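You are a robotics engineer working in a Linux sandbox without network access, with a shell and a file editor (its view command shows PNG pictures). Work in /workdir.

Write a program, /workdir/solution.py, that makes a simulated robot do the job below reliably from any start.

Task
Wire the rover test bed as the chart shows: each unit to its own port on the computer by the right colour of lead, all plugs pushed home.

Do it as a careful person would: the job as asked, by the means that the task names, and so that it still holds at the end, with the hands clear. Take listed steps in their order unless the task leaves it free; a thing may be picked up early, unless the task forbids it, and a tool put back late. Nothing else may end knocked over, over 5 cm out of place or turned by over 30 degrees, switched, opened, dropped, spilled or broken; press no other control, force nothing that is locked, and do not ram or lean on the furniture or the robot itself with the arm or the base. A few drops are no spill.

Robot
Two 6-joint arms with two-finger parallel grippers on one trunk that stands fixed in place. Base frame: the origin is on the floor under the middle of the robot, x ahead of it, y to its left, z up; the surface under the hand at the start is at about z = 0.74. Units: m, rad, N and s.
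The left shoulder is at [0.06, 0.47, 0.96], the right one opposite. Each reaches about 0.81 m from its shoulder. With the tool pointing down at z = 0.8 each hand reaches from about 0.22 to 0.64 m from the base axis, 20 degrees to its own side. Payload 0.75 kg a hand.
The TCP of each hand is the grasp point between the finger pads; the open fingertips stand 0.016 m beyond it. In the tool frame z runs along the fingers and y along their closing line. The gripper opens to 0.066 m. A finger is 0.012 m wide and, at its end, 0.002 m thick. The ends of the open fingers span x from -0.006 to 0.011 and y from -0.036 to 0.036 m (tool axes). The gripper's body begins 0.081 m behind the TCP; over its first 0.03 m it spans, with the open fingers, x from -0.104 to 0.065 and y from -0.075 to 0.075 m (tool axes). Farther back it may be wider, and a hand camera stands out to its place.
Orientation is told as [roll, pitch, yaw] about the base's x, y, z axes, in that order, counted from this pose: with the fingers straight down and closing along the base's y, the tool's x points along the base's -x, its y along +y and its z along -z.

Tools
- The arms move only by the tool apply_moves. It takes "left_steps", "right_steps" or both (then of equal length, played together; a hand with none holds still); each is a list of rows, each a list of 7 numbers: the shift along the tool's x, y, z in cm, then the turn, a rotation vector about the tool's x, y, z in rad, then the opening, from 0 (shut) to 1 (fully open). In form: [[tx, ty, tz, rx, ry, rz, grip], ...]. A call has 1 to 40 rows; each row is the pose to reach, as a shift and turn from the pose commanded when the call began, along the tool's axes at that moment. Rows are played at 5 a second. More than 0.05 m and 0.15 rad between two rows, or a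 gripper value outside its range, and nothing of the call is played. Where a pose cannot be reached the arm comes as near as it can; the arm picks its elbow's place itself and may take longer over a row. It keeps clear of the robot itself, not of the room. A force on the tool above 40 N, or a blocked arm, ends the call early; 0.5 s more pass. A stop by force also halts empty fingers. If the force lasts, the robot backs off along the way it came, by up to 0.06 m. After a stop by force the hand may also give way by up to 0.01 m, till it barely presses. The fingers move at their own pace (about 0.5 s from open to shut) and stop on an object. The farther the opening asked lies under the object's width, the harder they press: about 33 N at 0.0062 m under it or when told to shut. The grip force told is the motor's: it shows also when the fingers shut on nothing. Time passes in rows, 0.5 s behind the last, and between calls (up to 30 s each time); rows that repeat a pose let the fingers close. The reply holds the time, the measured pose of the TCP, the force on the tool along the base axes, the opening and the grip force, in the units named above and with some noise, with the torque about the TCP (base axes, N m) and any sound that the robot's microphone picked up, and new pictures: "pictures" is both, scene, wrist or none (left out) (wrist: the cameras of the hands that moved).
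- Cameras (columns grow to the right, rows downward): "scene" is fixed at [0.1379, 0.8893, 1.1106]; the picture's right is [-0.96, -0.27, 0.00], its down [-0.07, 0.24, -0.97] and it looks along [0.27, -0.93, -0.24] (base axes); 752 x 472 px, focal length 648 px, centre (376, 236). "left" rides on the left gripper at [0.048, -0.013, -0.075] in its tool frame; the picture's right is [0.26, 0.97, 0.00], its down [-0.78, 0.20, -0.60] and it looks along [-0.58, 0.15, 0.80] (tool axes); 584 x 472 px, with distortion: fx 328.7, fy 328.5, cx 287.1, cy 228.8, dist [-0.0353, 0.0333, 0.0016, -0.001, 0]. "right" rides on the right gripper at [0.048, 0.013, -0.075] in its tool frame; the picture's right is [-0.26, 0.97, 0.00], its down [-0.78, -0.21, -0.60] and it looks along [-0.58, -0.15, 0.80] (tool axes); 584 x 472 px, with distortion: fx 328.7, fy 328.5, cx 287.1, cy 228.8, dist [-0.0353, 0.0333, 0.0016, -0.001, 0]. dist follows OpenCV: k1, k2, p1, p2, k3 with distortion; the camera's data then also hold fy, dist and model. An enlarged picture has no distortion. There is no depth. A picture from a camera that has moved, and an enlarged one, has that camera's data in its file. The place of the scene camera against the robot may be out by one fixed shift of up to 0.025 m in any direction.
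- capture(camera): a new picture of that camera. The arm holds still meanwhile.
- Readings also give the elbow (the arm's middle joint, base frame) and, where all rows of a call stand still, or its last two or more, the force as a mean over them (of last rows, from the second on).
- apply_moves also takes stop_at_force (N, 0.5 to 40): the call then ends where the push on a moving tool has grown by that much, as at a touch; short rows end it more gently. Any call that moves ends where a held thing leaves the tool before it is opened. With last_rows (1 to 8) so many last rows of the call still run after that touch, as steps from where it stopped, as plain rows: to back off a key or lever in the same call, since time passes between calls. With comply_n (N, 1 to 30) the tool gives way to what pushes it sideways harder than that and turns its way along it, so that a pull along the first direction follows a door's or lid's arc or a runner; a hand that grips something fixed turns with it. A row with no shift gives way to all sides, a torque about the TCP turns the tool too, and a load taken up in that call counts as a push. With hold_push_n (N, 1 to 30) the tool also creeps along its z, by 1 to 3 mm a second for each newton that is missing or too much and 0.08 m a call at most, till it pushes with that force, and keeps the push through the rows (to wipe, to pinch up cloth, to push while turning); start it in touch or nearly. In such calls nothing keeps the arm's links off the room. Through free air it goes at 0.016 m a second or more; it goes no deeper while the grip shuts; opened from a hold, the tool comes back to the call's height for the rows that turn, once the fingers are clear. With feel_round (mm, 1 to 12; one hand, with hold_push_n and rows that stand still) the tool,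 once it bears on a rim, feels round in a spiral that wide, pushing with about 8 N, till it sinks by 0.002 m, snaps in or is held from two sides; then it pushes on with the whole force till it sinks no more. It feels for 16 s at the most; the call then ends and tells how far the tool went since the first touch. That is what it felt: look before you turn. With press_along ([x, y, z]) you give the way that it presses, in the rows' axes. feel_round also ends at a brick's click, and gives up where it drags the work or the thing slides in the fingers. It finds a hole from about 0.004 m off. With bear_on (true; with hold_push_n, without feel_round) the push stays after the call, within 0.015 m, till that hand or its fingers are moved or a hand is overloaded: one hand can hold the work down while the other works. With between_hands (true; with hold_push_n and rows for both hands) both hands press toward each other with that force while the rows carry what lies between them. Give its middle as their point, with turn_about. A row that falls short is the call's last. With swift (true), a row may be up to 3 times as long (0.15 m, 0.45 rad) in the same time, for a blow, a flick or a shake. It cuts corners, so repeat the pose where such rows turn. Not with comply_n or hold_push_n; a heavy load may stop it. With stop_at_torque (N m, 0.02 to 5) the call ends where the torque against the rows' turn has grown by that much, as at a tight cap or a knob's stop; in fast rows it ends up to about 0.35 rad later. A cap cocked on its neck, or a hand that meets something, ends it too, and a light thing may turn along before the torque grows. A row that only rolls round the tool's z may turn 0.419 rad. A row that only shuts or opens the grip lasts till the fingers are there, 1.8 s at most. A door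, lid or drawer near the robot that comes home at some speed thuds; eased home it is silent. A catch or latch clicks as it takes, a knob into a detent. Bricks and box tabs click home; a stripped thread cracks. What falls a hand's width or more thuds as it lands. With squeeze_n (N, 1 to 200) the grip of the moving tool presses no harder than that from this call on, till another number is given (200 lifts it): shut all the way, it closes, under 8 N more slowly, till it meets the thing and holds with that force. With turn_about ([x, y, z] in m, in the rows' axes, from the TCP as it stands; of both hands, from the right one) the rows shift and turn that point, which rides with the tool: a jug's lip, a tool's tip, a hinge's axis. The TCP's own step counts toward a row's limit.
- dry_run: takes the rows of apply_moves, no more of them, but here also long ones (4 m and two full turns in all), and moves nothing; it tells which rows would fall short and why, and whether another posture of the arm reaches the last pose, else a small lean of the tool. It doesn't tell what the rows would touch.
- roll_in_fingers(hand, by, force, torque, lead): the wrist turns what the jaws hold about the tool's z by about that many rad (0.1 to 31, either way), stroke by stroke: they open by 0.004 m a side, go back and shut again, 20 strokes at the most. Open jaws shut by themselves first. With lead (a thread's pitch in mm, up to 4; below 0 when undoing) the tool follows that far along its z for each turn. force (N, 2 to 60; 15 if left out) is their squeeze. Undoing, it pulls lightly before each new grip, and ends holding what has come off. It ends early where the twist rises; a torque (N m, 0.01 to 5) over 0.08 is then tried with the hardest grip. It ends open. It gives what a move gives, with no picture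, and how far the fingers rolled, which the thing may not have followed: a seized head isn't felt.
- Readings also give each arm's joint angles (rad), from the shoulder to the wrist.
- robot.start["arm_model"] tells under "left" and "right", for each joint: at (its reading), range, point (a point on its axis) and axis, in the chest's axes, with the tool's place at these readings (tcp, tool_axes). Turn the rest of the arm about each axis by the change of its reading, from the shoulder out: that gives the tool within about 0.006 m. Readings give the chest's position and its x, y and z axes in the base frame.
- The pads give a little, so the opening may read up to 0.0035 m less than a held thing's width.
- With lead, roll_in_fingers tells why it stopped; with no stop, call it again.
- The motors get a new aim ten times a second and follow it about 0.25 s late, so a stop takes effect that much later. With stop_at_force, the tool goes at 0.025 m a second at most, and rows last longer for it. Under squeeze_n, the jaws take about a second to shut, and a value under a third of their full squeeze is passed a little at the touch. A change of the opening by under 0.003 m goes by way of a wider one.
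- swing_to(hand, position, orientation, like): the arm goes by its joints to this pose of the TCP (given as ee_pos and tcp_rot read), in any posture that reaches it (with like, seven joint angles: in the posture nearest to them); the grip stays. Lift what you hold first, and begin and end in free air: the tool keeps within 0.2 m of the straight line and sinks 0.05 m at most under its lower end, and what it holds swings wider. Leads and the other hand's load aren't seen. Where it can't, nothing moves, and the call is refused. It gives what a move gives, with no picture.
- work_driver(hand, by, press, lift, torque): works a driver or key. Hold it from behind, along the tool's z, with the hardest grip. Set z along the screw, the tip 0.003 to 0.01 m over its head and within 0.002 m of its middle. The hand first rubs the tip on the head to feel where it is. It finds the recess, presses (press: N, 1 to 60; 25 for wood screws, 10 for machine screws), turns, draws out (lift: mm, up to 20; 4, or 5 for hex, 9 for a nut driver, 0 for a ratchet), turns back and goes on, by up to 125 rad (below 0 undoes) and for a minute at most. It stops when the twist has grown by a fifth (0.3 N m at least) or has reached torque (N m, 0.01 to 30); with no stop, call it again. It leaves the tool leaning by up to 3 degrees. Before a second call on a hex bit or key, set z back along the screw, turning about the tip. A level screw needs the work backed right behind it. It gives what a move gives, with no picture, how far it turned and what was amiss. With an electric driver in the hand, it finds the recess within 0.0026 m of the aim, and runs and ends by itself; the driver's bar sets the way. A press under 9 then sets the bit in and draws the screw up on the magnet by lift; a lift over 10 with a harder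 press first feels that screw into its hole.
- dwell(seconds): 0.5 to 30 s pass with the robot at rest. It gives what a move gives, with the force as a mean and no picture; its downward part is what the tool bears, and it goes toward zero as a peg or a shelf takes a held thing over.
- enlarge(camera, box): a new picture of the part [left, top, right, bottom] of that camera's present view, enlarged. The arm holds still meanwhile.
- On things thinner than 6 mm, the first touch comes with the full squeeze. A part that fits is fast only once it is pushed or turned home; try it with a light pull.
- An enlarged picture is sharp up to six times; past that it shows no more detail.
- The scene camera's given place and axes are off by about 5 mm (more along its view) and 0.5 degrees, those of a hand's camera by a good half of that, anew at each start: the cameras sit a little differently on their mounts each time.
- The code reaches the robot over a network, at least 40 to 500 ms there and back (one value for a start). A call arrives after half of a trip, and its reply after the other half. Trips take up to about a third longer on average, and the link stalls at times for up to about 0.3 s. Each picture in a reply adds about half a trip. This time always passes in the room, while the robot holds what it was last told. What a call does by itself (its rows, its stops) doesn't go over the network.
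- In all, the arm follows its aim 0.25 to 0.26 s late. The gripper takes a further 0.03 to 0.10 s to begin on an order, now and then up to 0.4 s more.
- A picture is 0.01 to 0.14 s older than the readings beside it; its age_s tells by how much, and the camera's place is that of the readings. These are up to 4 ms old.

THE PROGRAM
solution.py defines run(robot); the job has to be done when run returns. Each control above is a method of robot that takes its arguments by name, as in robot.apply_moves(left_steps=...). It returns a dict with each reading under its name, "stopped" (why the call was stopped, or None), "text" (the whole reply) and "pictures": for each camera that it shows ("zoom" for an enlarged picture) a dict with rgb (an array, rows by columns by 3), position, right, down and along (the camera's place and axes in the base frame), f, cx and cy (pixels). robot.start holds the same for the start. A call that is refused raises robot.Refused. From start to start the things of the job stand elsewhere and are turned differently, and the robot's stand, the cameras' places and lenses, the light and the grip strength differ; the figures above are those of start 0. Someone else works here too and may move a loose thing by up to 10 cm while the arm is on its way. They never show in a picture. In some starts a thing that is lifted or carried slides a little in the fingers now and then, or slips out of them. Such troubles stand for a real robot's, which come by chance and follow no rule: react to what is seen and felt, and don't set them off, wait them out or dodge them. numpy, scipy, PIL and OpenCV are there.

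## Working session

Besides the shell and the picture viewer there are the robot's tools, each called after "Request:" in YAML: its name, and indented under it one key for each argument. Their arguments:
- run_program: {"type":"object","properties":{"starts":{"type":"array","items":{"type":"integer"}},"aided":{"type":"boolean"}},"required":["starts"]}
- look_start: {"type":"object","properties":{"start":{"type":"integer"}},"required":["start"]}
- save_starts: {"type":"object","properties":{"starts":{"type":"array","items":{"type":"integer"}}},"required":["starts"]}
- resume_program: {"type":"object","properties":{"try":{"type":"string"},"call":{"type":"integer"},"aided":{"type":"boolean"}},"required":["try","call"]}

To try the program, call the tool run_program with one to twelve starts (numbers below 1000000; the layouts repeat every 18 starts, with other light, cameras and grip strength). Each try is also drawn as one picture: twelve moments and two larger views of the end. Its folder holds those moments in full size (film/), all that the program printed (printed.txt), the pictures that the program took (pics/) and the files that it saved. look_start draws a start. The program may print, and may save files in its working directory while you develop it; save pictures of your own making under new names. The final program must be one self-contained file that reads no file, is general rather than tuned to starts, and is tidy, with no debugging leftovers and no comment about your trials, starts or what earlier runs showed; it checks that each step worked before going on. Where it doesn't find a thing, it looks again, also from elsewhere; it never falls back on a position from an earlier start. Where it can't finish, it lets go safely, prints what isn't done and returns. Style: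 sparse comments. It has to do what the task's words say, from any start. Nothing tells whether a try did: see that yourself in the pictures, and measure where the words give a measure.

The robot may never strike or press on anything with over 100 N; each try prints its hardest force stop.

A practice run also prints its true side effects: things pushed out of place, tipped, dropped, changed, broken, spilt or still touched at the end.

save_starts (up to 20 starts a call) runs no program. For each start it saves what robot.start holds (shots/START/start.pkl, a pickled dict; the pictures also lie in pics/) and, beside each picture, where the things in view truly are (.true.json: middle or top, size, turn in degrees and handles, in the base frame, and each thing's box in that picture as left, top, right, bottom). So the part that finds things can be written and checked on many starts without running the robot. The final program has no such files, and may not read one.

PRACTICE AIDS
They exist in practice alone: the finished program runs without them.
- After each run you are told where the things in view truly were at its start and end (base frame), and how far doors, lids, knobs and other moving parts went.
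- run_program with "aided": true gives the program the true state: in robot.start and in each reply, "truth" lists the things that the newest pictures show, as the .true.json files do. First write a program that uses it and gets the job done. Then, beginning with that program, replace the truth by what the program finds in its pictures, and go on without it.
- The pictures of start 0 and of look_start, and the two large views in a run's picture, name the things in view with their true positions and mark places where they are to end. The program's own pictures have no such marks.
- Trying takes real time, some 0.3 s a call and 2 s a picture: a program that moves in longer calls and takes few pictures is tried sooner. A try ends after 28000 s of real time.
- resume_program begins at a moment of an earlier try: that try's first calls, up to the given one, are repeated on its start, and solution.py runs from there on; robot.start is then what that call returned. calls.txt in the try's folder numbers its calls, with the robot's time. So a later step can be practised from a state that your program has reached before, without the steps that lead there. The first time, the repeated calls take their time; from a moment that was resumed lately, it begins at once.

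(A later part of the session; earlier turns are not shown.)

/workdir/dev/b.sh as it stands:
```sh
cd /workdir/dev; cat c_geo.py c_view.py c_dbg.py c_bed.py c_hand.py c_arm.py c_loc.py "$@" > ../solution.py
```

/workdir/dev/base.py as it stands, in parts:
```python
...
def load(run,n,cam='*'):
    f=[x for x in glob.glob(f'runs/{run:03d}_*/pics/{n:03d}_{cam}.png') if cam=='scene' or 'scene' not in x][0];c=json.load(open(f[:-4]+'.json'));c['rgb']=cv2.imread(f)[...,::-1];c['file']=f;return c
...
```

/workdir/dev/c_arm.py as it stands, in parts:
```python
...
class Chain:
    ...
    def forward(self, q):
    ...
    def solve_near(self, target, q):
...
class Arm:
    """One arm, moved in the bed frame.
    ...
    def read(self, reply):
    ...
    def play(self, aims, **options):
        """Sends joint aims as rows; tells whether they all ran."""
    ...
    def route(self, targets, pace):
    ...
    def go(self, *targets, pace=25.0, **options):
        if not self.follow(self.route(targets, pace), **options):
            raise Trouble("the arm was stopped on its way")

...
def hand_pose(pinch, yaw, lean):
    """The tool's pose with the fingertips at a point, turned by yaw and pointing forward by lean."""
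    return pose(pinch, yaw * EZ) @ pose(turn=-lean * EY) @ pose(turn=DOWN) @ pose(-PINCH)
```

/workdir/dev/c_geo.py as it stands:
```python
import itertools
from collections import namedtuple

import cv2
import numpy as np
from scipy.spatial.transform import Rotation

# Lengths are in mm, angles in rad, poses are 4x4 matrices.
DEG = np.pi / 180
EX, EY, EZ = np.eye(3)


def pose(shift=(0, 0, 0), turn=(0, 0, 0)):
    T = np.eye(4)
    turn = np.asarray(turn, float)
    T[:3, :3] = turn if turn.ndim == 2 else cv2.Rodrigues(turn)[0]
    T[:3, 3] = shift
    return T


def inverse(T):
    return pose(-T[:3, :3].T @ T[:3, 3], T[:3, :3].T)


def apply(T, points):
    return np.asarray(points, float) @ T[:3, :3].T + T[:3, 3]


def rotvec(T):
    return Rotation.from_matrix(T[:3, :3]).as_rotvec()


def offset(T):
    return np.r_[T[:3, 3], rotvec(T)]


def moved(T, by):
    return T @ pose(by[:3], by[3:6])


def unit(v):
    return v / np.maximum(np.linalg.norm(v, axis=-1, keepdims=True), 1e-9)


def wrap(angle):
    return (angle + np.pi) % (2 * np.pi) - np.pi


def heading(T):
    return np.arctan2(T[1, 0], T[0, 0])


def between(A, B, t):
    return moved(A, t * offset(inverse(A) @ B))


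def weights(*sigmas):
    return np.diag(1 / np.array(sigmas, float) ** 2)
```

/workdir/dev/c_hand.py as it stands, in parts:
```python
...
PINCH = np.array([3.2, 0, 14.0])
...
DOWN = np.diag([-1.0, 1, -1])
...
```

```bash
cd /workdir; cat dev/c_bed.py dev/c_hand.py dev/c_arm.py dev/c_loc.py
```

```text
# Bed frame: origin on the table under the middle of the computer's face, x into the face, y to the left, z up.
Unit = namedtuple("Unit", "y half depth top dark")
Socket = namedtuple("Socket", "unit label y shape")
UNITS = {"battery": Unit(295, 44, 90, 74, True), "camera": Unit(180, 44, 90, 74, False),
         "computer": Unit(0, 100, 110, 76, True), "motor": Unit(-180, 44, 90, 74, False),
         "radio": Unit(-295, 44, 90, 74, False)}
CHART = {"red": (Socket("battery", "BATTERY", 295, "round"), Socket("computer", "POWER", 23, "round")),
         "blue": (Socket("camera", "CAMERA", 180, "square"), Socket("computer", "CAMERA", 69, "square")),
         "yellow": (Socket("motor", "MOTOR", -180, "round"), Socket("computer", "DRIVE", -69, "round")),
         "green": (Socket("radio", "RADIO", -295, "flat"), Socket("computer", "RADIO", -23, "flat"))}
SOCKETS = [socket for pair in CHART.values() for socket in pair]
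SOCKET_Z = 40.0


def rectangle(middle, half_y, half_z, corner, bright, kind, spacing):
    rows = []
    for across, along, a, b in ((EY, EZ, half_y, half_z - corner), (EZ, EY, half_z, half_y - corner)):
        for side in (1, -1):
            edge = middle + across * side * a
            rows.append(segment(edge - along * b, edge + along * b, across * side * bright, kind, spacing))
    return np.vstack(rows)


def socket_outline(socket, spacing):
    middle = np.array([0, socket.y, SOCKET_Z])
    bezel = rectangle(middle, 13.85, 10.85, 1.8, -1, STEP if UNITS[socket.unit].dark else LINE, spacing)
    if socket.shape != "round":
        half = (6.5, 4.5) if socket.shape == "square" else (6.6, 2.8)
        return np.vstack([bezel, rectangle(middle - 0.3 * EX, *half, 0.5, 1, STEP, spacing)])
    angle = np.linspace(0, 2 * np.pi, int(24 / spacing), endpoint=False)
    out = np.c_[0 * angle, np.cos(angle), np.sin(angle)]
    return np.vstack([bezel, np.c_[middle - 0.3 * EX + 3.2 * out, np.cross(out, EX), out, 0 * angle + STEP]])


def bed_outline(eye, spacing):
    rows = [socket_outline(socket, spacing) for socket in SOCKETS]
    for box in UNITS.values():
        low, high = (0, box.y - box.half, 8), (box.depth, box.y + box.half, box.top)
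        rim = box_outline(eye, low, high, 3.2, 3 * spacing, STEP if box.dark else EITHER)
        foot = segment((0, low[1] + 4, 9.2), (0, high[1] - 4, 9.2), -EZ, STEP, 3 * spacing)
        rows += [rim[rim[:, 2] > 13], foot]
    outline = np.vstack(rows)
    hidden = through_box(outline[:, :3], eye, (28, -62, 70), (112, 62, 88))
    for box in UNITS.values():
        hidden |= through_box(outline[:, :3], eye, (2, box.y - box.half + 2, 0),
                              (box.depth - 2, box.y + box.half - 2, box.top - 2))
    return outline[~hidden]


def guess_bed(view, free, camera, table):
    """Rough poses of the bed in the base frame, from its pattern of dark, light and yellow units."""
    dark = np.clip((0.72 - view.tone.max(2)) / 0.25, 0, 1)
    yellow = np.clip(1.5 * view.tint("yellow"), 0, 1)
    looks = np.dstack([2 * dark - 1, 0.3 - 1.3 * np.maximum(dark, yellow), 3 * yellow - 1]) * free[..., None]
    looks = cv2.GaussianBlur(looks, (0, 0), 3)
    looks[[0, -1]] = looks[:, [0, -1]] = 0
    spots = [(-20, y, 0, 1) for y in range(-360, 361, 30)]
    for name, box in UNITS.items():
        kind = 0 if box.dark else 2 if name == "radio" else 1
        for y in np.linspace(box.y - box.half + 8, box.y + box.half - 8, box.half // 11):
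            spots += [(0, y, 18, kind), (0, y, 68, kind), (35, y, box.top, kind), (box.depth - 8, y, box.top, kind)]
    spots = np.array(spots, float)
    places = np.mgrid[400:700:10, -300:301:10, :1].reshape(3, -1).T + table * EZ
    found = []
    for yaw in np.arange(-30, 31, 3) * DEG:
        points = apply(pose(turn=yaw * EZ), spots[:, :3]) + places[:, None]
        values = sample(looks, view.project(apply(inverse(camera), points)))
        score = values[:, np.arange(len(spots)), spots[:, 3].astype(int)].sum(1)
        found.append((score.max(), pose(places[score.argmax()], yaw * EZ)))
    return [bed for _, bed in sorted(found, key=lambda item: -item[0])[:3]]


def sockets_matched(fit):
    count = 0
    for socket in SOCKETS:
        own = np.abs(fit.outline[:, :3] - (0, socket.y, SOCKET_Z)).max(1) < 15
        count += fit.matched[own].sum() >= max(25, 0.75 * own.sum())
    return count


# Tool frame: the corners of a finger, with y counted from its inner face.
TIP_REAR, TIP_FRONT, TIP_OUTER = np.array([(8, -0.13, 15.5), (-1.67, -0.25, 15.18), (8, 1.68, 15.5)])
FRONT_SLOPE, REAR_SLOPE = np.array([(-0.359, 0.101, -1), (0.203, 0.437, -1)])
FINGER = np.array([TIP_REAR, TIP_FRONT, TIP_OUTER, TIP_FRONT + 66 * FRONT_SLOPE, TIP_OUTER + 42 * REAR_SLOPE,
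                   (16.5, 4, -26.5)])
KNUCKLE = np.array([(x, y, z) for x, z in ((18, -24), (25, -36), (25, -56), (-22, -56)) for y in (7, 45)], float)
PINCH = np.array([3.2, 0, 14.0])
FULL_OPENING = 66.0
DOWN = np.diag([-1.0, 1, -1])


def on_finger(points, side, width):
    return np.asarray(points) * (1, side, 1) + side * width / 2 * EY


def finger_outline(width):
    edges = ((TIP_REAR, TIP_FRONT, (0, -1, 0.3)), (TIP_FRONT, TIP_FRONT + 40 * FRONT_SLOPE, (-0.3, -1, 0)),
             (TIP_OUTER, TIP_OUTER + 25 * REAR_SLOPE, EX))
    rows = []
    for side, (a, b, bright) in itertools.product((1, -1), edges):
        ends = on_finger([a + 0.08 * (b - a), b + 0.08 * (a - b)], side, width)
        rows.append(segment(*ends, on_finger(bright, side, 0), STEP, np.linalg.norm(b - a) / 24))
    return np.vstack(rows)


def cover(view, mask, points, margin):
    """Clears the mask on the hull of the points (camera frame) and about margin mm around it."""
    if points[:, 2].min() > 5:
        hull = cv2.convexHull(np.clip(view.project(points), -9999, 9999).astype(np.int32))
        cv2.fillConvexPoly(mask, hull, 0)
        cv2.polylines(mask, [hull], True, 0, max(1, int(2 * margin * view.f / points[:, 2].max())))


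JOINTS = [0, 1, 3, 4, 5, 6]


class Chain:
    """Kinematics of one arm in the base frame."""

    def __init__(self, model, chest):
        self.rest = np.array(model["at"])[JOINTS]
        self.limits = np.array(model["range"])[JOINTS]
        self.points = np.array(model["point"])[JOINTS] * 1000 + chest
        self.axes = unit(np.array(model["axis"])[JOINTS])
        axes = Rotation.from_matrix(np.array(model["tool_axes"]).T).as_matrix()
        self.tool = pose(np.array(model["tcp"]) * 1000 + chest, axes)

    def forward(self, q):
        R, t, axes, points = np.eye(3), np.zeros(3), [], []
        for axis, point, angle in zip(self.axes, self.points, q - self.rest):
            axes.append(R @ axis)
            points.append(R @ point + t)
            R = R @ cv2.Rodrigues(axis * angle)[0]
            t = points[-1] - R @ point
        T = pose(t, R) @ self.tool
        return T, np.c_[np.cross(axes, T[:3, 3] - points), axes].T

    def solve_near(self, target, q):
        for _ in range(40):
            T, J = self.forward(q)
            error = np.r_[(target - T)[:3, 3] / 300, rotvec(target @ inverse(T))]
            if np.abs(error).max() < 1e-5:
                break
            J[:3] /= 300
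            step = np.linalg.solve(J.T @ J + (1e-6 + 0.05 * error @ error) * np.eye(6), J.T @ error)
            q = q + step / max(1, 2 * np.abs(step).max())
        return q, np.abs(error).max() < 1e-3

    def solve(self, target):
        """Joint angles with the elbow up and the wrist bent forward; None where there are none."""
        out, was = (apply(T, (0, 0, -200)) - self.points[0] for T in (target, self.tool))
        waist = self.rest[0] + self.axes[0, 2] * wrap(np.arctan2(out[1], out[0]) - np.arctan2(was[1], was[0]))
        roll = self.axes[0, 2] * waist - np.arctan2(-target[0, 1], target[1, 1])
        q, solved = self.solve_near(target, np.array([waist, 0.5, 1.5, 0, 0.9, self.axes[0, 2] * roll]))
        if q[4] < 0:
            q = q * (1, 1, 1, 1, -1, 1) + (0, 0, 0, np.pi, 0, np.pi)
        q = wrap(q)
        within = (q > self.limits[:, 0] + 0.04).all() and (q < self.limits[:, 1] - 0.04).all()
        return q if solved and within and q[2] > 0.42 else None

    def place(self, position, q):
        """Brings the tool to a position by the first three joints."""
        q = q.copy()
        for _ in range(8):
            T, J = self.forward(q)
            J = J[:3, :3]
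            q[:3] += np.linalg.solve(J.T @ J + 100 * np.eye(3), J.T @ (position - T[:3, 3]))
        return q


class Trouble(Exception):
    """A step did not work."""


class Arm:
    """One arm, moved in the bed frame.

    A Kalman filter holds the bed's pose, the joints' fixed errors and their passing slack. Each joint
    trails its aim by lag + band in the direction of its travel; both are learnt and made up for.
    """

    SLACK = np.array([0.15, 0.15, 0.2, 0.8, 0.5, 0.8]) * DEG

    def __init__(self, robot, side):
        self.robot, self.side, self.sign = robot, side, 1 if side == "left" else -1
        self.chain = Chain(robot.start["arm_model"][side], np.array(robot.start["chest position"]) * 1000)
        self.read(robot.start)
        self.aim, self.aim_q = self.chain.forward(self.q)[0], self.q.copy()
        self.opening = self.width
        picture = robot.start["pictures"][side]
        self.lens = View(picture)
        axes = Rotation.from_matrix(np.array([picture[key] for key in ("right", "down", "along")]).T).as_matrix()
        self.mount = inverse(self.aim) @ pose(np.array(picture["position"]) * 1000, axes)
        self.bed, self.errors, self.slack = np.eye(4), np.zeros(6), np.zeros(6)
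        self.doubt = np.diag(np.r_[30, 30, 8, 0.004, 0.004, 0.1, np.array([1, 1, 1, 2, 2, 2]) * DEG, self.SLACK] ** 2)
        self.friction = np.c_[np.zeros(6), (0.006, 0.015, 0.008, 0.003, 0.003, 0.0055)]
        self.friction_doubt = np.array([np.diag([0.01, 0.3 * band]) ** 2 for band in self.friction[:, 1]])

    def read(self, reply):
        self.reply = reply
        self.width = reply[self.side + "_grip_width"] * 1000
        q = np.array(reply[self.side + "_joint angles"])[JOINTS]
        T, J = self.chain.forward(q)
        turn = Rotation.from_euler("xyz", reply[self.side + "_tcp_rot"]).as_matrix() @ DOWN
        error = np.r_[np.array(reply[self.side + "_ee_pos"]) * 1000 - T[:3, 3], rotvec(turn @ T[:3, :3].T)]
        W = weights(0.1, 0.1, 0.1, 0.002, 0.002, 0.002)
        self.q = q + np.linalg.solve(J.T @ W @ J + np.eye(6) / 0.0007 ** 2, J.T @ W @ error)

    @property
    def tool(self):
        return inverse(self.bed) @ self.chain.forward(self.q + self.errors + self.slack)[0]

    @property
    def camera(self):
        return self.tool @ self.mount

    def joints_for(self, target):
        q = self.chain.solve(self.bed @ target)
        return None if q is None else q - self.errors - self.slack

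    def bed_jacobian(self):
        T, J = self.chain.forward(self.q + self.errors + self.slack)
        J[:3] += np.cross(J[3:].T, self.bed[:3, 3] - T[:3, 3]).T
        J = -np.kron(np.eye(2), self.bed[:3, :3].T) @ J
        return np.c_[np.eye(6), J, J]

    def expect_bed(self):
        """The bed's pose in the camera frame and how firmly that is known."""
        H = self.bed_jacobian()
        return inverse(self.camera), np.linalg.inv(H @ self.doubt @ H.T + np.diag([0.1] * 3 + [1e-6] * 3))

    def learn(self, fit):
        H = self.bed_jacobian()
        noise = np.linalg.inv(fit.information / 8 + 1e-9 * np.eye(6))
        gain = self.doubt @ H.T @ np.linalg.inv(H @ self.doubt @ H.T + noise)
        bed, errors, slack, step = self.bed, self.errors, self.slack, np.zeros(18)
        for _ in range(3):
            step = gain @ (offset(self.camera @ fit.pose) + H @ step)
            self.bed, self.errors, self.slack = moved(bed, step), errors + step[6:12], slack + step[12:]
        self.doubt -= gain @ H @ self.doubt

    def loosen(self, share):
        keep = np.r_[np.ones(12), 1 - share * np.ones(6)]
        self.slack = self.slack * keep[12:]
        self.doubt = self.doubt * np.outer(keep, keep)
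        self.doubt[12:, 12:] += np.diag((1 - keep[12:] ** 2) * self.SLACK ** 2)

    def play(self, aims, **options):
        """Sends joint aims as rows; tells whether they all ran."""
        before, whole = self.q, True
        for first in range(0, len(aims), 40):
            poses = [self.chain.forward(q)[0] for q in aims[first:first + 40]]
            grip = float(np.clip(self.opening / FULL_OPENING, 0, 1))
            rows = [(offset(inverse(self.aim) @ T) / (10, 10, 10, 1, 1, 1)).tolist() + [grip] for T in poses]
            self.read(self.robot.apply_moves(**{self.side + "_steps": rows}, pictures="none", **options))
            self.aim, self.aim_q = poses[-1], aims[first + len(poses) - 1]
            if self.reply["stopped"] or "short by" in self.reply["text"]:
                whole = False
                self.forget_aim()
                break
        travel = np.abs(self.q - before)
        self.loosen(1 - np.exp(-travel / 0.3 - travel.sum() / 2))
        return whole

    def forget_aim(self):
        self.friction[:, 0] = 0
        self.friction_doubt[:, 0, 0] += 0.015 ** 2
        self.aim, self.aim_q = self.chain.forward(self.q)[0], self.q.copy()

    def follow(self, path, **options):
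        """Runs along joint readings, aiming ahead of each joint by what its friction holds back."""
        lag, band = self.friction.T
        aims, last, way, run = [self.aim_q], self.q, np.zeros(6), np.zeros(6)
        for q in path:
            now = np.where(np.abs(q - last) > 0.00025, np.sign(q - last), way)
            run = np.where(now == way, run, 0) + np.abs(q - last)
            way, last, aim = now, q, q + lag + now * band
            gap = offset(inverse(self.chain.forward(aims[-1])[0]) @ self.chain.forward(aim)[0])
            n = 1 + int(max(np.linalg.norm(gap[:3]) / 46, np.linalg.norm(gap[3:]) / 0.14))
            aims += list(np.linspace(aims[-1], aim, n + 1)[1:])
        before = self.q
        if not self.play(aims[1:] + aims[-1:], **options):
            return False
        trail = self.chain.solve_near(self.aim, self.q)[0] - self.q
        self.aim_q = self.q + trail
        for j, P in enumerate(self.friction_doubt):
            P[0, 0] += (0.0002 + 0.004 * np.abs(self.q - before)[:3].sum()) ** 2
            h = np.array([1, way[j]])
            miss = trail[j] - h @ self.friction[j]
            if way[j] and (run[j] > 0.002 or (self.q - before)[j] * way[j] > 0.0005 or miss * way[j] > 0):
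                gain = P @ h / (h @ P @ h + 0.0006 ** 2)
                self.friction[j] += gain * np.clip(miss, -0.03, 0.03)
                P -= np.outer(gain, h @ P)
        self.friction[:, 1] = np.clip(self.friction[:, 1], 0, 0.03)
        return True

    def route(self, targets, pace):
        path, known = [self.q], self.errors + self.slack
        for target in targets:
            start, goal = path[-1], self.joints_for(target)
            if goal is None:
                raise Trouble("a pose is out of reach")
            a, b = (self.chain.forward(q + known)[0][:3, 3] for q in (start, goal))
            n = 1 + int(max(np.linalg.norm(b - a) / pace, np.abs(goal - start).max() / 0.12))
            for t in np.arange(1, n + 1) / n:
                path.append(self.chain.place(a + t * (b - a), start + t * (goal - start) + known) - known)
        return path[1:]

    def go(self, *targets, pace=25.0, **options):
        if not self.follow(self.route(targets, pace), **options):
            raise Trouble("the arm was stopped on its way")

    def set_opening(self, opening, rows=1, **options):
        self.opening = opening
        self.play([self.aim_q] * rows, **options)

    def look(self, at=None, zoom=1.0):
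        """A picture of the whole view, or enlarged about a point of the bed frame."""
        if at is None:
            reply = self.robot.capture(camera=self.side)
            view = View(reply["pictures"][self.side])
        else:
            half = self.lens.size / zoom / 2
            middle = np.clip(self.lens.project(apply(inverse(self.camera), at)), half, self.lens.size - half)
            box = np.r_[middle - half, middle + half].round().astype(int).tolist()
            view = View(self.robot.enlarge(camera=self.side, box=box)["pictures"]["zoom"])
        view.free = np.ones_like(view.grey)
        for side, part in itertools.product((1, -1), (FINGER, KNUCKLE)):
            cover(view, view.free, apply(inverse(self.mount), on_finger(part, side, self.width)), 1.0)
        return view


def hand_pose(pinch, yaw, lean):
    """The tool's pose with the fingertips at a point, turned by yaw and pointing forward by lean."""
    return pose(pinch, yaw * EZ) @ pose(turn=-lean * EY) @ pose(turn=DOWN) @ pose(-PINCH)


def calibrate_camera(arm):
    """Finds how the camera sits on the hand from the outline of the open fingers."""
    view = arm.look()
    everywhere, outline, told = np.ones_like(view.grey), finger_outline(arm.width), inverse(arm.mount)
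    start = best_shift(view, view.grey, everywhere, outline, [pose(d * EZ) @ told for d in (-6, -3, 0, 3, 6)], 8, 2)
    fit = Fit(view, view.grey, everywhere, lambda eye, reach: outline, start, told,
              weights(3, 3, 3, 0.006, 0.006, 0.006), (6, 4, 3, 3), 0.08)
    trace("fingers", arm.side, fit.share, offset(fit.pose @ arm.mount))
    if fit.share < 0.88:
        return False
    arm.mount = inverse(fit.pose)
    return True


def first_sight(arm, table):
    view, camera, best = arm.look(), arm.bed @ arm.camera, None
    for bed in guess_bed(view, view.free, camera, table):
        T = inverse(camera) @ bed
        starts = [pose(depth * EZ, roll * DEG * EZ) @ T for depth in (-12, 0, 12) for roll in (-3, -1.5, 0, 1.5, 3)]
        T = best_shift(view, view.grey, view.free, bed_outline(inverse(T)[:3, 3], 2.5), starts, 18, 2.5)
        fit = Fit(view, view.grey, view.free, lambda eye, reach: bed_outline(eye, 2), T, T,
                  weights(30, 30, 30, 0.06, 0.06, 0.06), (8, 6, 5, 4, 3, 3), 0.04)
        if best is None or fit.count > best.count:
            best = fit
    trace("first", arm.side, best.count, best.share, sockets_matched(best), offset(camera @ best.pose), view=view, fits=[best])
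    if best.share < 0.7 or sockets_matched(best) < 2:
        return False
    found = camera @ best.pose
    arm.bed = pose((found[0, 3], found[1, 3], table), heading(found) * EZ)
    arm.learn(best)
    return True


def sight_bed(arm, view, free=None):
    """Fits the bed to a picture and corrects the arm's pose by it. Gives the fit, or None if it is poor."""
    free = view.free if free is None else free
    expected, stiffness = arm.expect_bed()
    eye = arm.camera[:3, 3]
    distance = np.hypot(eye[0], eye[2] - SOCKET_Z)
    spacing = float(np.clip(5 * distance / view.f, 0.6, 2))
    scale = view.f / distance
    fits = []
    for span in (0, 4, 12):
        start = expected
        if span:
            starts = [pose(d * EZ, r * DEG * EZ) @ expected for d in (-span / 2, 0, span / 2) for r in (-2, 0, 2)]
            start = best_shift(view, view.grey, free, bed_outline(eye, spacing), starts, span, max(2, span * scale / 12))
        fits.append(Fit(view, view.grey, free, lambda eye, reach: bed_outline(eye, spacing), start, expected,
                        stiffness / 4, (6 + scale, 5 + scale / 2, 5, 4, 3), 0.035))
        if fits[-1].share > 0.8:
            break
    fit = max(fits, key=lambda fit: fit.count)
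    before = arm.tool
    good = fit.count >= 50 and fit.share > 0.55
    if good:
        arm.learn(fit)
    trace("bed", arm.side, len(fits), fit.count, fit.share, (arm.tool - before)[:3, 3], rotvec(arm.tool @ inverse(before)) / DEG, view=view, fits=[fit])
    return fit if good else None
```

```bash
cd /workdir; cat dev/x1.py dev/x2.py dev/base.py dev/m.py dev/p.py; cat runs/009_start1/printed.txt | head -100; ls runs/009_start1 runs/005_start1/dbg
```

```text
def run(robot):
    arms = [Arm(robot, s) for s in ("left", "right")]
    for a in arms:
        a.go(hand_pose((330, 400 * a.sign, 1000), 0, 0))
    truth = [t for t in robot.start["truth"] if "plug" in t["name"]]
    for a in arms:
        a.go(hand_pose((380, 480 * a.sign, 860), 20 * DEG * a.sign, 0))
        calibrate_camera(a)
        a.go(hand_pose((370, 100 * a.sign, 900), -10 * DEG * a.sign, 10 * DEG))
        first_sight(a, 740)
        for s in sorted(SOCKETS, key=lambda s: -s.y * a.sign):
            T = hand_pose((-45, s.y, 45), 0, 30 * DEG)
            if a.joints_for(T) is None: continue
            a.go(T); trace("err", offset(inverse(T) @ a.tool)[:3], a.q, a.friction.T.ravel() * 1e3)
            sight_bed(a, a.look())
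            a.go(T); trace("err", offset(inverse(T) @ a.tool)[:3])
            v = a.look((0, s.y, 42), 2.3)
            f = sight_bed(a, v)
            trace("label", s, view=v, fits=[f] if f else [], data=dict(socket=tuple(s)))
        rng = np.random.default_rng(0)
        for k in range(10):
            T2 = pose(rng.normal(0, 1.5, 3)) @ T
            a.go(T2); trace("err", (a.tool - T2)[:3, 3], rotvec(a.tool @ inverse(T2)) / DEG)
            sight_bed(a, a.look(apply(T, PINCH) + 45 * EX, 2.3))
        for t in truth:
            P = inverse(a.bed) @ pose(np.array(t["centre"]) * 1e3, (t["yaw"] + 90) * DEG * EZ)
            if t["centre"][1] * a.sign < 0: continue
            for lean, h, dy in ((30, 40, 0), (30, 22, 0), (15, 30, -40 * a.sign)):
                T = hand_pose(P[:3, 3] + h * EZ, heading(P) + dy * DEG, lean * DEG)
                if a.joints_for(T) is None: continue
                a.go(*([pose(40 * EZ) @ a.tool] if h == 40 else []), T)
                sight_bed(a, a.look())
                v = a.look(P[:3, 3], 2.5)
                trace("plug", t["name"], view=v, data=dict(colour=t["name"].split()[0], camera=a.camera, plug=P))
        trace(offset(a.bed), a.errors / DEG)
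        a.go(pose(80 * EZ) @ a.tool, inverse(a.bed) @ hand_pose((330, 400 * a.sign, 1000), 0, 0))
def run(robot):
    a = Arm(robot, "left")
    def to(T, n, h=1):
        q = a.joints_for(T); a.play(list(np.linspace(a.aim_q, q, n + 1)[1:]) + [q] * h)
    T0 = pose((440, 200, 860), Rotation.from_euler("xyz", [0, -.44, 0]).as_matrix() @ DOWN)
    to(T0, 20)
    to(pose(10 * EX) @ T0, 4)
    o = []
    for k in range(1, 20):
        to(pose((10 + k * .2) * EX) @ T0, 1); o.append(round(a.reply["left_ee_pos"][0] * 1e3, 1))
    print(o); o = []
    for k in range(10, 40, 2):
        to(pose((454, 200, 860), Rotation.from_euler("xyz", [0, -.44, k / 1e3]).as_matrix() @ DOWN), 1); o.append(a.reply["left_tcp_rot"][2])
    print(o)
    for ax in (EX, EY, EZ):
        for s in (1, -1, 1, -1):
            to(pose(25 * s * ax) @ T0, 6); e = (a.aim_q - a.q) * 1e3
            a.read(robot.dwell(seconds=2)); print(e.round(1), ((a.aim_q - a.q) * 1e3 - e).round(1))
import json,pickle,glob,sys,time,os
from m import mont
import numpy as np,cv2
np.set_printoptions(precision=2,suppress=True,linewidth=220)
def load(run,n,cam='*'):
    f=[x for x in glob.glob(f'runs/{run:03d}_*/pics/{n:03d}_{cam}.png') if cam=='scene' or 'scene' not in x][0];c=json.load(open(f[:-4]+'.json'));c['rgb']=cv2.imread(f)[...,::-1];c['file']=f;return c
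def bright(v): return (255*(v.rgb[...,::-1].clip(0)/255)**.6).astype('u1').copy()
def dots(im,u,col=(0,0,255),r=7):
    for x in np.clip(u,-999,9999):cv2.circle(im,tuple((x*8).astype(int).tolist()),r,col,-1,16,3)
import sys,cv2,numpy as np
def mont(fs,out,nc=3,sc=1.0,rot=False):
    ims=[cv2.imread(f) if isinstance(f,str) else f for f in fs]
    if rot: ims=[np.ascontiguousarray(i[::-1,::-1]) for i in ims]
    ims=[cv2.resize(i,None,fx=sc,fy=sc,interpolation=cv2.INTER_AREA) for i in ims]
    h=max(i.shape[0] for i in ims);w=max(i.shape[1] for i in ims)
    nr=-(-len(ims)//nc)
    M=np.zeros((nr*h,nc*w,3),np.uint8)
    for k,i in enumerate(ims):
        M[k//nc*h:k//nc*h+i.shape[0],k%nc*w:k%nc*w+i.shape[1]]=i
        if isinstance(fs[k],str): cv2.putText(M,fs[k].split('/')[-1][:-4],(k%nc*w+4,k//nc*h+14),0,.45,(255,0,255),1)
    cv2.imwrite(out,M)
if __name__=='__main__':
    a=sys.argv[1:]
    rot=a[0]=='-r'
    if rot:a=a[1:]
    mont(a[2:],'view/m.png',int(a[0]),float(a[1]),rot)
import sys,glob,os
from m import *
a=sys.argv[1:]
if os.path.exists('view/m.png'):os.remove('view/m.png')
run=glob.glob(f'runs/{int(a[0]):03d}_*')[0]
ims=[]
for n in a[3:]:
    cam='*'
    if not n.isdigit(): n,cam=n[:-1],{'s':'scene','l':'left','r':'right'}[n[-1]]
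    for f in sorted(glob.glob(f'{run}/pics/{int(n):03d}_{cam}.png')):
        i=cv2.imread(f)
        if 'scene' not in f:i=np.ascontiguousarray(i[::-1,::-1])
        cv2.putText(i,f.split('/')[-1][:-4],(4,16),0,.55,(255,0,255),1);ims.append(i)
mont(ims,'view/m.png',int(a[1]),float(a[2]))
[445.7, 445.9, 446.3, 446.4, 446.6, 446.8, 447.7, 447.9, 448.1, 448.0, 448.2, 448.3, 448.5, 448.6, 448.8, 449.1, 449.9, 450.1, 450.2]
[0.002, 0.002, 0.002, 0.009, 0.009, 0.009, 0.009, 0.019, 0.019, 0.021, 0.023, 0.023, 0.024, 0.024, 0.028]
[ -4.2   6.1  -5.7 -19.7  -4.6   8.3] [ 0.4 -0.4  1.7 -0.1 -0.   0.9]
[  8.3 -18.4  16.2 -23.2  -4.8  21.1] [-0.6  0.7 -0.6 -0.  -0.3 -0.1]
[ -3.3   4.   -1.9 -20.1  -1.1   9.2] [ 0.5 -0.4  1.1  0.2  0.4  0.1]
[  8.2 -17.7  13.1 -21.3  -3.5  20. ] [-0.5  1.2 -1.4  0.1  0.4 -0.1]
[ -4.8 -11.7   5.7 -20.1  -4.7   9.4] [ 0.9  0.7 -0.7 -0.2  1.5  0.1]
[  6.6   6.9  -4.7 -17.7  -1.9  17. ] [-0.8 -1.6  1.6  0.2 -0.1 -2. ]
[ -3.7 -15.5   7.6 -22.2  -1.5   7.4] [ 0.6  0.9 -1.5  0.2  2.   0. ]
[  8.1   8.3  -7.8 -15.6   0.6  18.7] [-0.5 -0.8  1.8 -0.2 -0.4 -0. ]
[ -3.8 -19.4  11.6 -15.5   1.1   6. ] [ 0.6  0.8 -1.2 -0.6  0.2  0.1]
[ -3.    1.9  14.  -12.9  -7.4  12.3] [ 0.  -0.6 -1.1  0.1  0.2 -0.1]
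[ -3.  -19.3  -4.7  -6.4  -2.   -3. ] [-0.1  1.1  1.8 -0.  -0.4 -0. ]
[ -2.4   4.   12.2 -14.5  -6.4  14.5] [-0.6 -0.8 -1.1  1.7  0.4 -0.3]
runs/005_start1/dbg:
001.jpg
002.jpg
003.jpg
004.jpg
004.pkl
005.jpg
006.jpg
007.jpg
007.pkl
008.jpg
009.jpg
010.jpg
010.pkl
011.jpg
012.jpg
013.jpg
013.pkl
014.jpg
015.jpg
016.jpg
016.pkl

runs/009_start1:
calls.txt
film
film.png
pics
printed.txt
solution.py
```

View /workdir/start0/pics/000_scene.png

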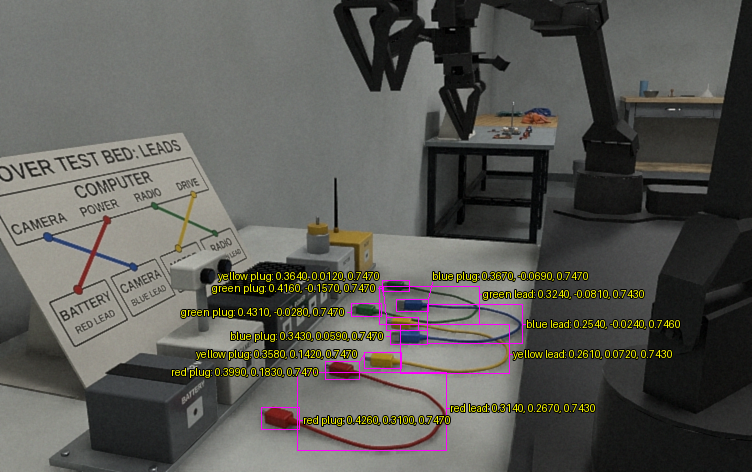

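```bash
cd /workdir; python3 - <<'E'
s=open('dev/c_arm.py').read()
a=s.index('    def follow(self');b=s.index('    def route(self')
s=s[:a]+'''    def nearest_aim(self, aim, goal, start):
        """The arm takes aims in steps of 1 mm and 0.01 rad: picks the one that ends closest to the goal."""
        T, J = self.chain.forward(aim)
        angles = Rotation.from_matrix(T[:3, :3] @ DOWN).as_euler("xyz")
        exact = np.r_[T[:3, 3], angles]
        options = ((exact / AIM_STEP).round() + np.indices([3] * 6).reshape(6, -1).T - 1) * AIM_STEP
        turn = pose(turn=angles[2] * EZ)[:3, :3]
        change = options - exact
        change[:, 3:] = change[:, 3:] @ [turn @ (np.cos(angles[1]), 0, -np.sin(angles[1])), turn[:, 1], EZ]
        lag, band = self.friction.T
        middle = aim - lag + change @ np.linalg.pinv(J).T
        miss = (np.clip(start, middle - band, middle + band) - goal) @ J.T
        miss[:, :3] += np.cross(miss[:, 3:], T[:3, :3] @ self.focus)
        cost = ((miss * (0.5, 1, 1, 25, 25, 25)) ** 2).sum(1) + 3000 * ((middle + lag - aim) ** 2).sum(1)
        best = options[cost.argmin()]
        return self.chain.solve_near(pose(best[:3], Rotation.from_euler("xyz", best[3:]).as_matrix() @ DOWN), aim)[0]

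    def follow(self, path, **options):
        """Runs along joint readings, aiming ahead of each joint by what its friction holds back."""
        lag, band = self.friction.T
        aims, last, way, run = [self.aim_q], self.q, np.zeros(6), np.zeros(6)
        for q in path:
            now = np.where(np.abs(q - last) > 0.00025, np.sign(q - last), way)
            run = np.where(now == way, run, 0) + np.abs(q - last)
            way, last, aim = now, q, q + lag + now * band
            if q is path[-1]:
                aim = self.nearest_aim(aim, q, q - way * run)
            gap = offset(inverse(self.chain.forward(aims[-1])[0]) @ self.chain.forward(aim)[0])
            n = 1 + int(max(np.linalg.norm(gap[:3]) / 46, np.linalg.norm(gap[3:]) / 0.14))
            aims += list(np.linspace(aims[-1], aim, n + 1)[1:])
        before = self.q
        if not self.play(aims[1:] + aims[-1:], **options):
            return False
        trail, travel = self.aim_q - self.q, self.q - before
        LOG.append((self.side, before, path[-1], self.q, self.aim_q, self.friction.copy(), way, run))
        for j, P in enumerate(self.friction_doubt):
            P[0, 0] += (0.0002 + 0.004 * np.abs(travel)[:3].sum()) ** 2
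            h = np.array([1, way[j]])
            miss = trail[j] - h @ self.friction[j]
            if way[j] and (run[j] > 0.004 or travel[j] * way[j] > 0.0005 or miss * way[j] > 0):
                gain = P @ h / (h @ P @ h + (0.001 + 0.02 * min(run[j], 0.1)) ** 2)
                self.friction[j] += gain * np.clip(miss, -0.03, 0.03)
                P -= np.outer(gain, h @ P)
        self.friction[:, 1] = np.clip(self.friction[:, 1], 0, 0.03)
        return True

'''+s[b:]
s=s.replace("JOINTS = [0, 1, 3, 4, 5, 6]\n","JOINTS = [0, 1, 3, 4, 5, 6]\nAIM_STEP = np.array([1, 1, 1, 0.01, 0.01, 0.01])\nLOG = []\n")
s=s.replace("        self.opening = self.width\n","        self.opening, self.focus = self.width, PINCH\n")
open('dev/c_arm.py','w').write(s)
E
cat > dev/x2.py <<'E'
def run(robot):
    import time
    t0=time.time()
    rng = np.random.default_rng(0)
    for side, y in (("left", 250), ("right", -120)):
        a = Arm(robot, side)
        T0 = hand_pose((470, y, 860), 0, 35 * DEG)
        a.go(T0); a.go(T0)
        E = []
        for k in range(40):
            T = pose(rng.normal(0, 1.5 if k < 25 else 5, 3)) @ T0
            a.go(T); e1 = (a.tool - T)[:3, 3]
            a.go(T); e2 = (a.tool - T)[:3, 3]
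            E.append(np.r_[e1, e2])
        E = np.array(E)
        print(side, np.sqrt((E[:5] ** 2).mean(0)), np.sqrt((E[5:25] ** 2).mean(0)), np.sqrt((E[25:] ** 2).mean(0)), a.friction.T * 1e3)
        a.go(hand_pose((330, 400 * a.sign, 1000), 0, 0))
    pickle.dump(LOG, open("log.pkl", "wb"))
    print(time.time()-t0, a.reply["time"])
E
sh dev/b.sh x2.py
```

```text
(no output)
```

Request:
run_program:
  starts: [0,1]
  aided: true

```text
start 0: the program ran to its end; ended at 170 s after 166 calls; force stops 0; side effects: none; picture: runs/010_start0/film.png
truly, at the start (base frame, m): blue lead middle [0.254, -0.024, 0.746]; blue plug middle [0.343, 0.059, 0.747], turned -80.0 degrees; blue plug middle [0.367, -0.069, 0.747], turned -79.0 degrees; red lead middle [0.314, 0.267, 0.743]; red plug middle [0.426, 0.31, 0.747], turned -102.0 degrees; red plug middle [0.399, 0.183, 0.747], turned -102.0 degrees; green lead middle [0.324, -0.081, 0.743]; green plug middle [0.431, -0.028, 0.747], turned -97.0 degrees; green plug middle [0.416, -0.157, 0.747], turned -97.0 degrees; yellow lead middle [0.261, 0.072, 0.743]; yellow plug middle [0.358, 0.142, 0.747], turned -87.0 degrees; yellow plug middle [0.364, 0.012, 0.747], turned -87.0 degrees
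truly, at the end (base frame, m): blue lead middle [0.254, -0.024, 0.746]; blue plug middle [0.343, 0.059, 0.747], turned -80.0 degrees; blue plug middle [0.367, -0.069, 0.747], turned -79.0 degrees; red lead middle [0.314, 0.267, 0.743]; red plug middle [0.426, 0.31, 0.747], turned -102.0 degrees; red plug middle [0.399, 0.183, 0.747], turned -102.0 degrees; green lead middle [0.324, -0.081, 0.743]; green plug middle [0.431, -0.028, 0.747], turned -97.0 degrees; green plug middle [0.416, -0.157, 0.747], turned -97.0 degrees; yellow lead middle [0.261, 0.072, 0.743]; yellow plug middle [0.358, 0.142, 0.747], turned -87.0 degrees; yellow plug middle [0.364, 0.012, 0.747], turned -87.0 degrees
left [0.36 0.56 0.39 1.   0.53 0.93] [0.52 0.49 0.64 0.62 0.54 0.82] [0.76 1.08 0.75 0.51 0.37 0.46] [[ 2.24 -5.58  4.65 -8.88 -2.15  6.3 ]
 [ 5.38 11.14  6.48  0.81  1.11  1.99]]
right [0.4  0.8  1.22 0.6  0.55 0.86] [0.61 0.58 0.73 0.5  0.78 0.7 ] [0.91 0.88 1.14 0.8  0.77 0.55] [[ 0.06 -3.75 -1.31 -9.81  1.07  3.21]
 [ 6.07 11.82  6.87  1.79  1.87  2.78]]
152.02007699012756 169.8

start 1: the program ran to its end; ended at 168 s after 166 calls; force stops 0; side effects: none; picture: runs/010_start1/film.png
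truly, at the start (base frame, m): blue lead middle [0.299, -0.107, 0.744]; blue plug middle [0.361, -0.003, 0.747], turned -61.0 degrees; blue plug middle [0.421, -0.119, 0.747], turned -65.0 degrees; red lead middle [0.305, 0.34, 0.743]; red plug middle [0.425, 0.344, 0.747], turned -121.0 degrees; red plug middle [0.358, 0.233, 0.747], turned -121.0 degrees; green lead middle [0.334, -0.118, 0.743]; green plug middle [0.441, -0.055, 0.747], turned -92.0 degrees; green plug middle [0.425, -0.187, 0.747], turned -88.0 degrees; yellow lead middle [0.334, 0.144, 0.743]; yellow plug middle [0.425, 0.23, 0.747], turned -83.0 degrees; yellow plug middle [0.44, 0.1, 0.747], turned -83.0 degrees
truly, at the end (base frame, m): blue lead middle [0.299, -0.107, 0.744]; blue plug middle [0.361, -0.003, 0.747], turned -61.0 degrees; blue plug middle [0.421, -0.119, 0.747], turned -65.0 degrees; red lead middle [0.305, 0.34, 0.743]; red plug middle [0.425, 0.344, 0.747], turned -121.0 degrees; red plug middle [0.358, 0.233, 0.747], turned -121.0 degrees; green lead middle [0.334, -0.118, 0.743]; green plug middle [0.441, -0.055, 0.747], turned -92.0 degrees; green plug middle [0.425, -0.187, 0.747], turned -88.0 degrees; yellow lead middle [0.334, 0.144, 0.743]; yellow plug middle [0.425, 0.23, 0.747], turned -83.0 degrees; yellow plug middle [0.44, 0.1, 0.747], turned -83.0 degrees
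left [0.63 0.49 0.91 0.69 0.98 0.59] [0.77 0.79 0.62 0.78 0.6  0.84] [0.57 1.02 0.97 0.58 0.5  0.71] [[ -0.96  -2.    -1.18 -17.05   2.67  10.69]
 [  6.17  10.69   6.66   0.67   1.25   3.95]]
right [0.7  0.67 1.1  0.82 0.68 0.79] [0.8  0.84 0.91 0.75 0.5  0.94] [1.41 1.27 1.19 0.67 0.75 0.88] [[ 1.35 -5.88  4.41 -8.57 -3.47  5.42]
 [ 5.85 12.54  7.03  1.05  1.34  4.02]]
149.41209387779236 167.9
```

```bash
cd /workdir; cat > dev/an12.py <<'E'
from base import *
L=pickle.load(open('runs/010_start0/log.pkl','rb'))
for i in range(12,40):
    side,before,goal,q,aim,fr,way,run=L[i]
    print('want',((goal-before)*1e3).round(1),'got',((q-before)*1e3).round(1),'trail',((aim-q)*1e3).round(1))
E
python3 dev/an12.py
```

```text
want [ -6.    4.  -15.2  19.8   1.7 -25. ] got [ -7.    4.7 -11.   19.1   0.2 -23.9] trail [-5.7  5.9 -2.7 -6.7 -7.5  2.7]
want [ 1.  -0.8 -4.1  0.8  1.4 -1.1] got [ -0.3   0.5  -2.5   8.7  -1.4 -19.1] trail [  3.9 -17.5  -1.9 -17.1  -4.6  14.3]
want [-6.8 -2.1 -1.6 -4.5 -1.1  8.1] got [-9.9 -3.4 -1.7  1.  -2.4  0.1] trail [ -2.5 -15.   -2.9 -12.2  -1.7  18.7]
want [ 3.1  1.4  0.1 -5.5  1.3  8. ] got [  4.2   0.4   0.2 -24.    2.3  24.1] trail [7.7 7.2 3.2 2.1 1.8 0.7]
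want [  2.2   6.2 -11.7  26.2   5.1 -22.4] got [  1.2   8.1 -11.8  29.9   6.  -12.2] trail [ 8.3  5.5 -4.3 -8.3  1.4  0.9]
want [  0.9  -1.9   0.1  -3.7  -0.8 -10.3] got [  0.5  -0.8  -0.  -10.9  -4.6  -5.9] trail [  6.8 -18.3   1.6  -3.8  -2.2  -3.2]
want [-0.9 -0.6  6.6 -1.9 -1.7  5. ] got [-1.2 -1.6  6.5 -3.  -2.9  7. ] trail [ -5.5 -15.9  10.6  -5.   -4.1   4.6]
want [ 0.3  1.   0.1  1.1  1.2 -2. ] got [ 0.2  0.9  0.   3.1 -0.3 -7.9] trail [  7.2   6.2   4.  -15.7  -2.5  10.8]
want [ 6.5 -7.4  5.7 -1.5  6.3 10. ] got [ 6.6 -9.4  5.8  4.8  7.2 -0.1] trail [  8.1 -14.6  11.8 -17.9  -0.9  17.2]
want [-0.1  2.  -0.  -6.3 -0.9 10.1] got [ 0.5  1.7 -0.2 -4.8  1.8 15.2] trail [  0.2   6.3   1.8 -10.4  -7.2   6. ]
want [-1.2  0.7  2.  -4.4 -4.6 -2.2] got [-0.1  3.9 -0.3 -7.  -0.2 -0. ] trail [-5.7  3.6 13.  -2.9 -6.3  4.8]
want [-1.1 -3.2  2.3  2.6 -4.4 -2.2] got [-1.5 -2.8  2.1 -3.   0.2 -1.2] trail [ -2.1 -15.7   7.6  -1.4  -2.8   0.3]
want [ -4.9   1.7  -6.5  13.6  -4.4 -14. ] got [ -5.9   1.5  -4.6  12.2  -8.5 -12.8] trail [-3.3  6.5 -4.4 -0.7 -0.7 -1.6]
want [ 1.   0.2 -1.9  1.4  4.1 -1.2] got [-0.  -0.4 -6.8  9.9  5.1 -6.1] trail [  5.4  -6.    1.7 -10.   -4.    6.4]
want [ 5.2 -3.7  8.9 -9.4  1.5  9. ] got [ 4.4 -1.6  3.  -1.2  3.7  5. ] trail [  7.2 -18.3  16.5 -16.   -6.8  14.1]
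want [ 0.7 -2.1  5.9 -8.2 -2.3  4. ] got [ 0.2 -2.6  4.4 -0.2 -0.2 -0.1] trail [  4.8 -17.3  14.6 -16.4  -8.4  13.2]
want [ -1.1   7.3 -14.2   4.4   3.1 -11.3] got [  0.7   7.9 -11.3  -3.8   4.9   7. ] trail [-3.4  5.6 -6.6  3.8  1.3 -6.7]
want [ -1.8  -0.7  -2.9   8.2  -1.8 -18.3] got [ -0.1  -0.7  -0.7   5.   -0.2 -15.9] trail [ -4.2 -18.2  -0.2  -7.4  -6.6  -1. ]
want [ -8.   -1.    7.7  -6.8 -11.2   4.2] got [ -6.3  -1.9   9.9 -12.  -11.   11.9] trail [ -6.3 -16.2  10.7  -4.3  -6.4   3.6]
want [-1.6  0.9 -2.2  5.2 -0.2 -7.7] got [ -2.5  -0.5   0.2  10.9  -2.9 -10. ] trail [-3.5  6.8 -4.1 -7.7 -2.   1.8]
want [  2.8 -10.9   5.9  -1.    6.4  -1.6] got [  4.6  -9.7   7.3 -10.6   7.    3.2] trail [  5.9 -18.7  10.1  -0.1  -0.   -0.2]
want [-1.9 -1.2 -1.3  9.6 -0.6 -4.8] got [-0.1 -1.9 -3.5 10.5 -0.2 -8.4] trail [ -5.4 -16.7   1.2  -8.1  -4.5   0.5]
want [-6.5 12.8 -6.7 -4.  -5.3  3.4] got [-5.6 12.3 -5.6 -1.8 -4.5  1.3] trail [-6.2  6.7 -3.1 -4.2 -6.2  1. ]
want [-0.9  0.6 -1.  -2.2 -0.8  2.2] got [-0.2  0.  -0.4 -0.1 -0.1 -0. ] trail [-5.9  6.6 -2.7 -4.1 -6.1  1. ]
want [11.1 -6.6  8.8 -9.   4.3 18.7] got [10.2 -5.5  4.6  0.1  7.9 -0. ] trail [  7.8 -18.1  15.1 -18.4  -3.5  22.3]
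want [ 1.  -1.1  4.2 -9.  -3.6 18.8] got [-0.  -0.7  3.3 -2.  -6.6 12. ] trail [  8.2 -17.2  11.4 -14.2  -0.7  16.8]
want [-0.1 -0.9  3.1 -9.1  1.2  8.3] got [ -0.3  -1.4   6.6 -21.1  -0.3  14. ] trail [ -1.5 -14.2   6.7   0.    1.4   1.9]
want [ 0.2  0.5 -3.5 12.   1.5 -5.6] got [-0.2  1.4 -0.2 10.9  0.1 -7. ] trail [ 0.9  5.1 -4.7 -3.5 -1.2  7.4]
```

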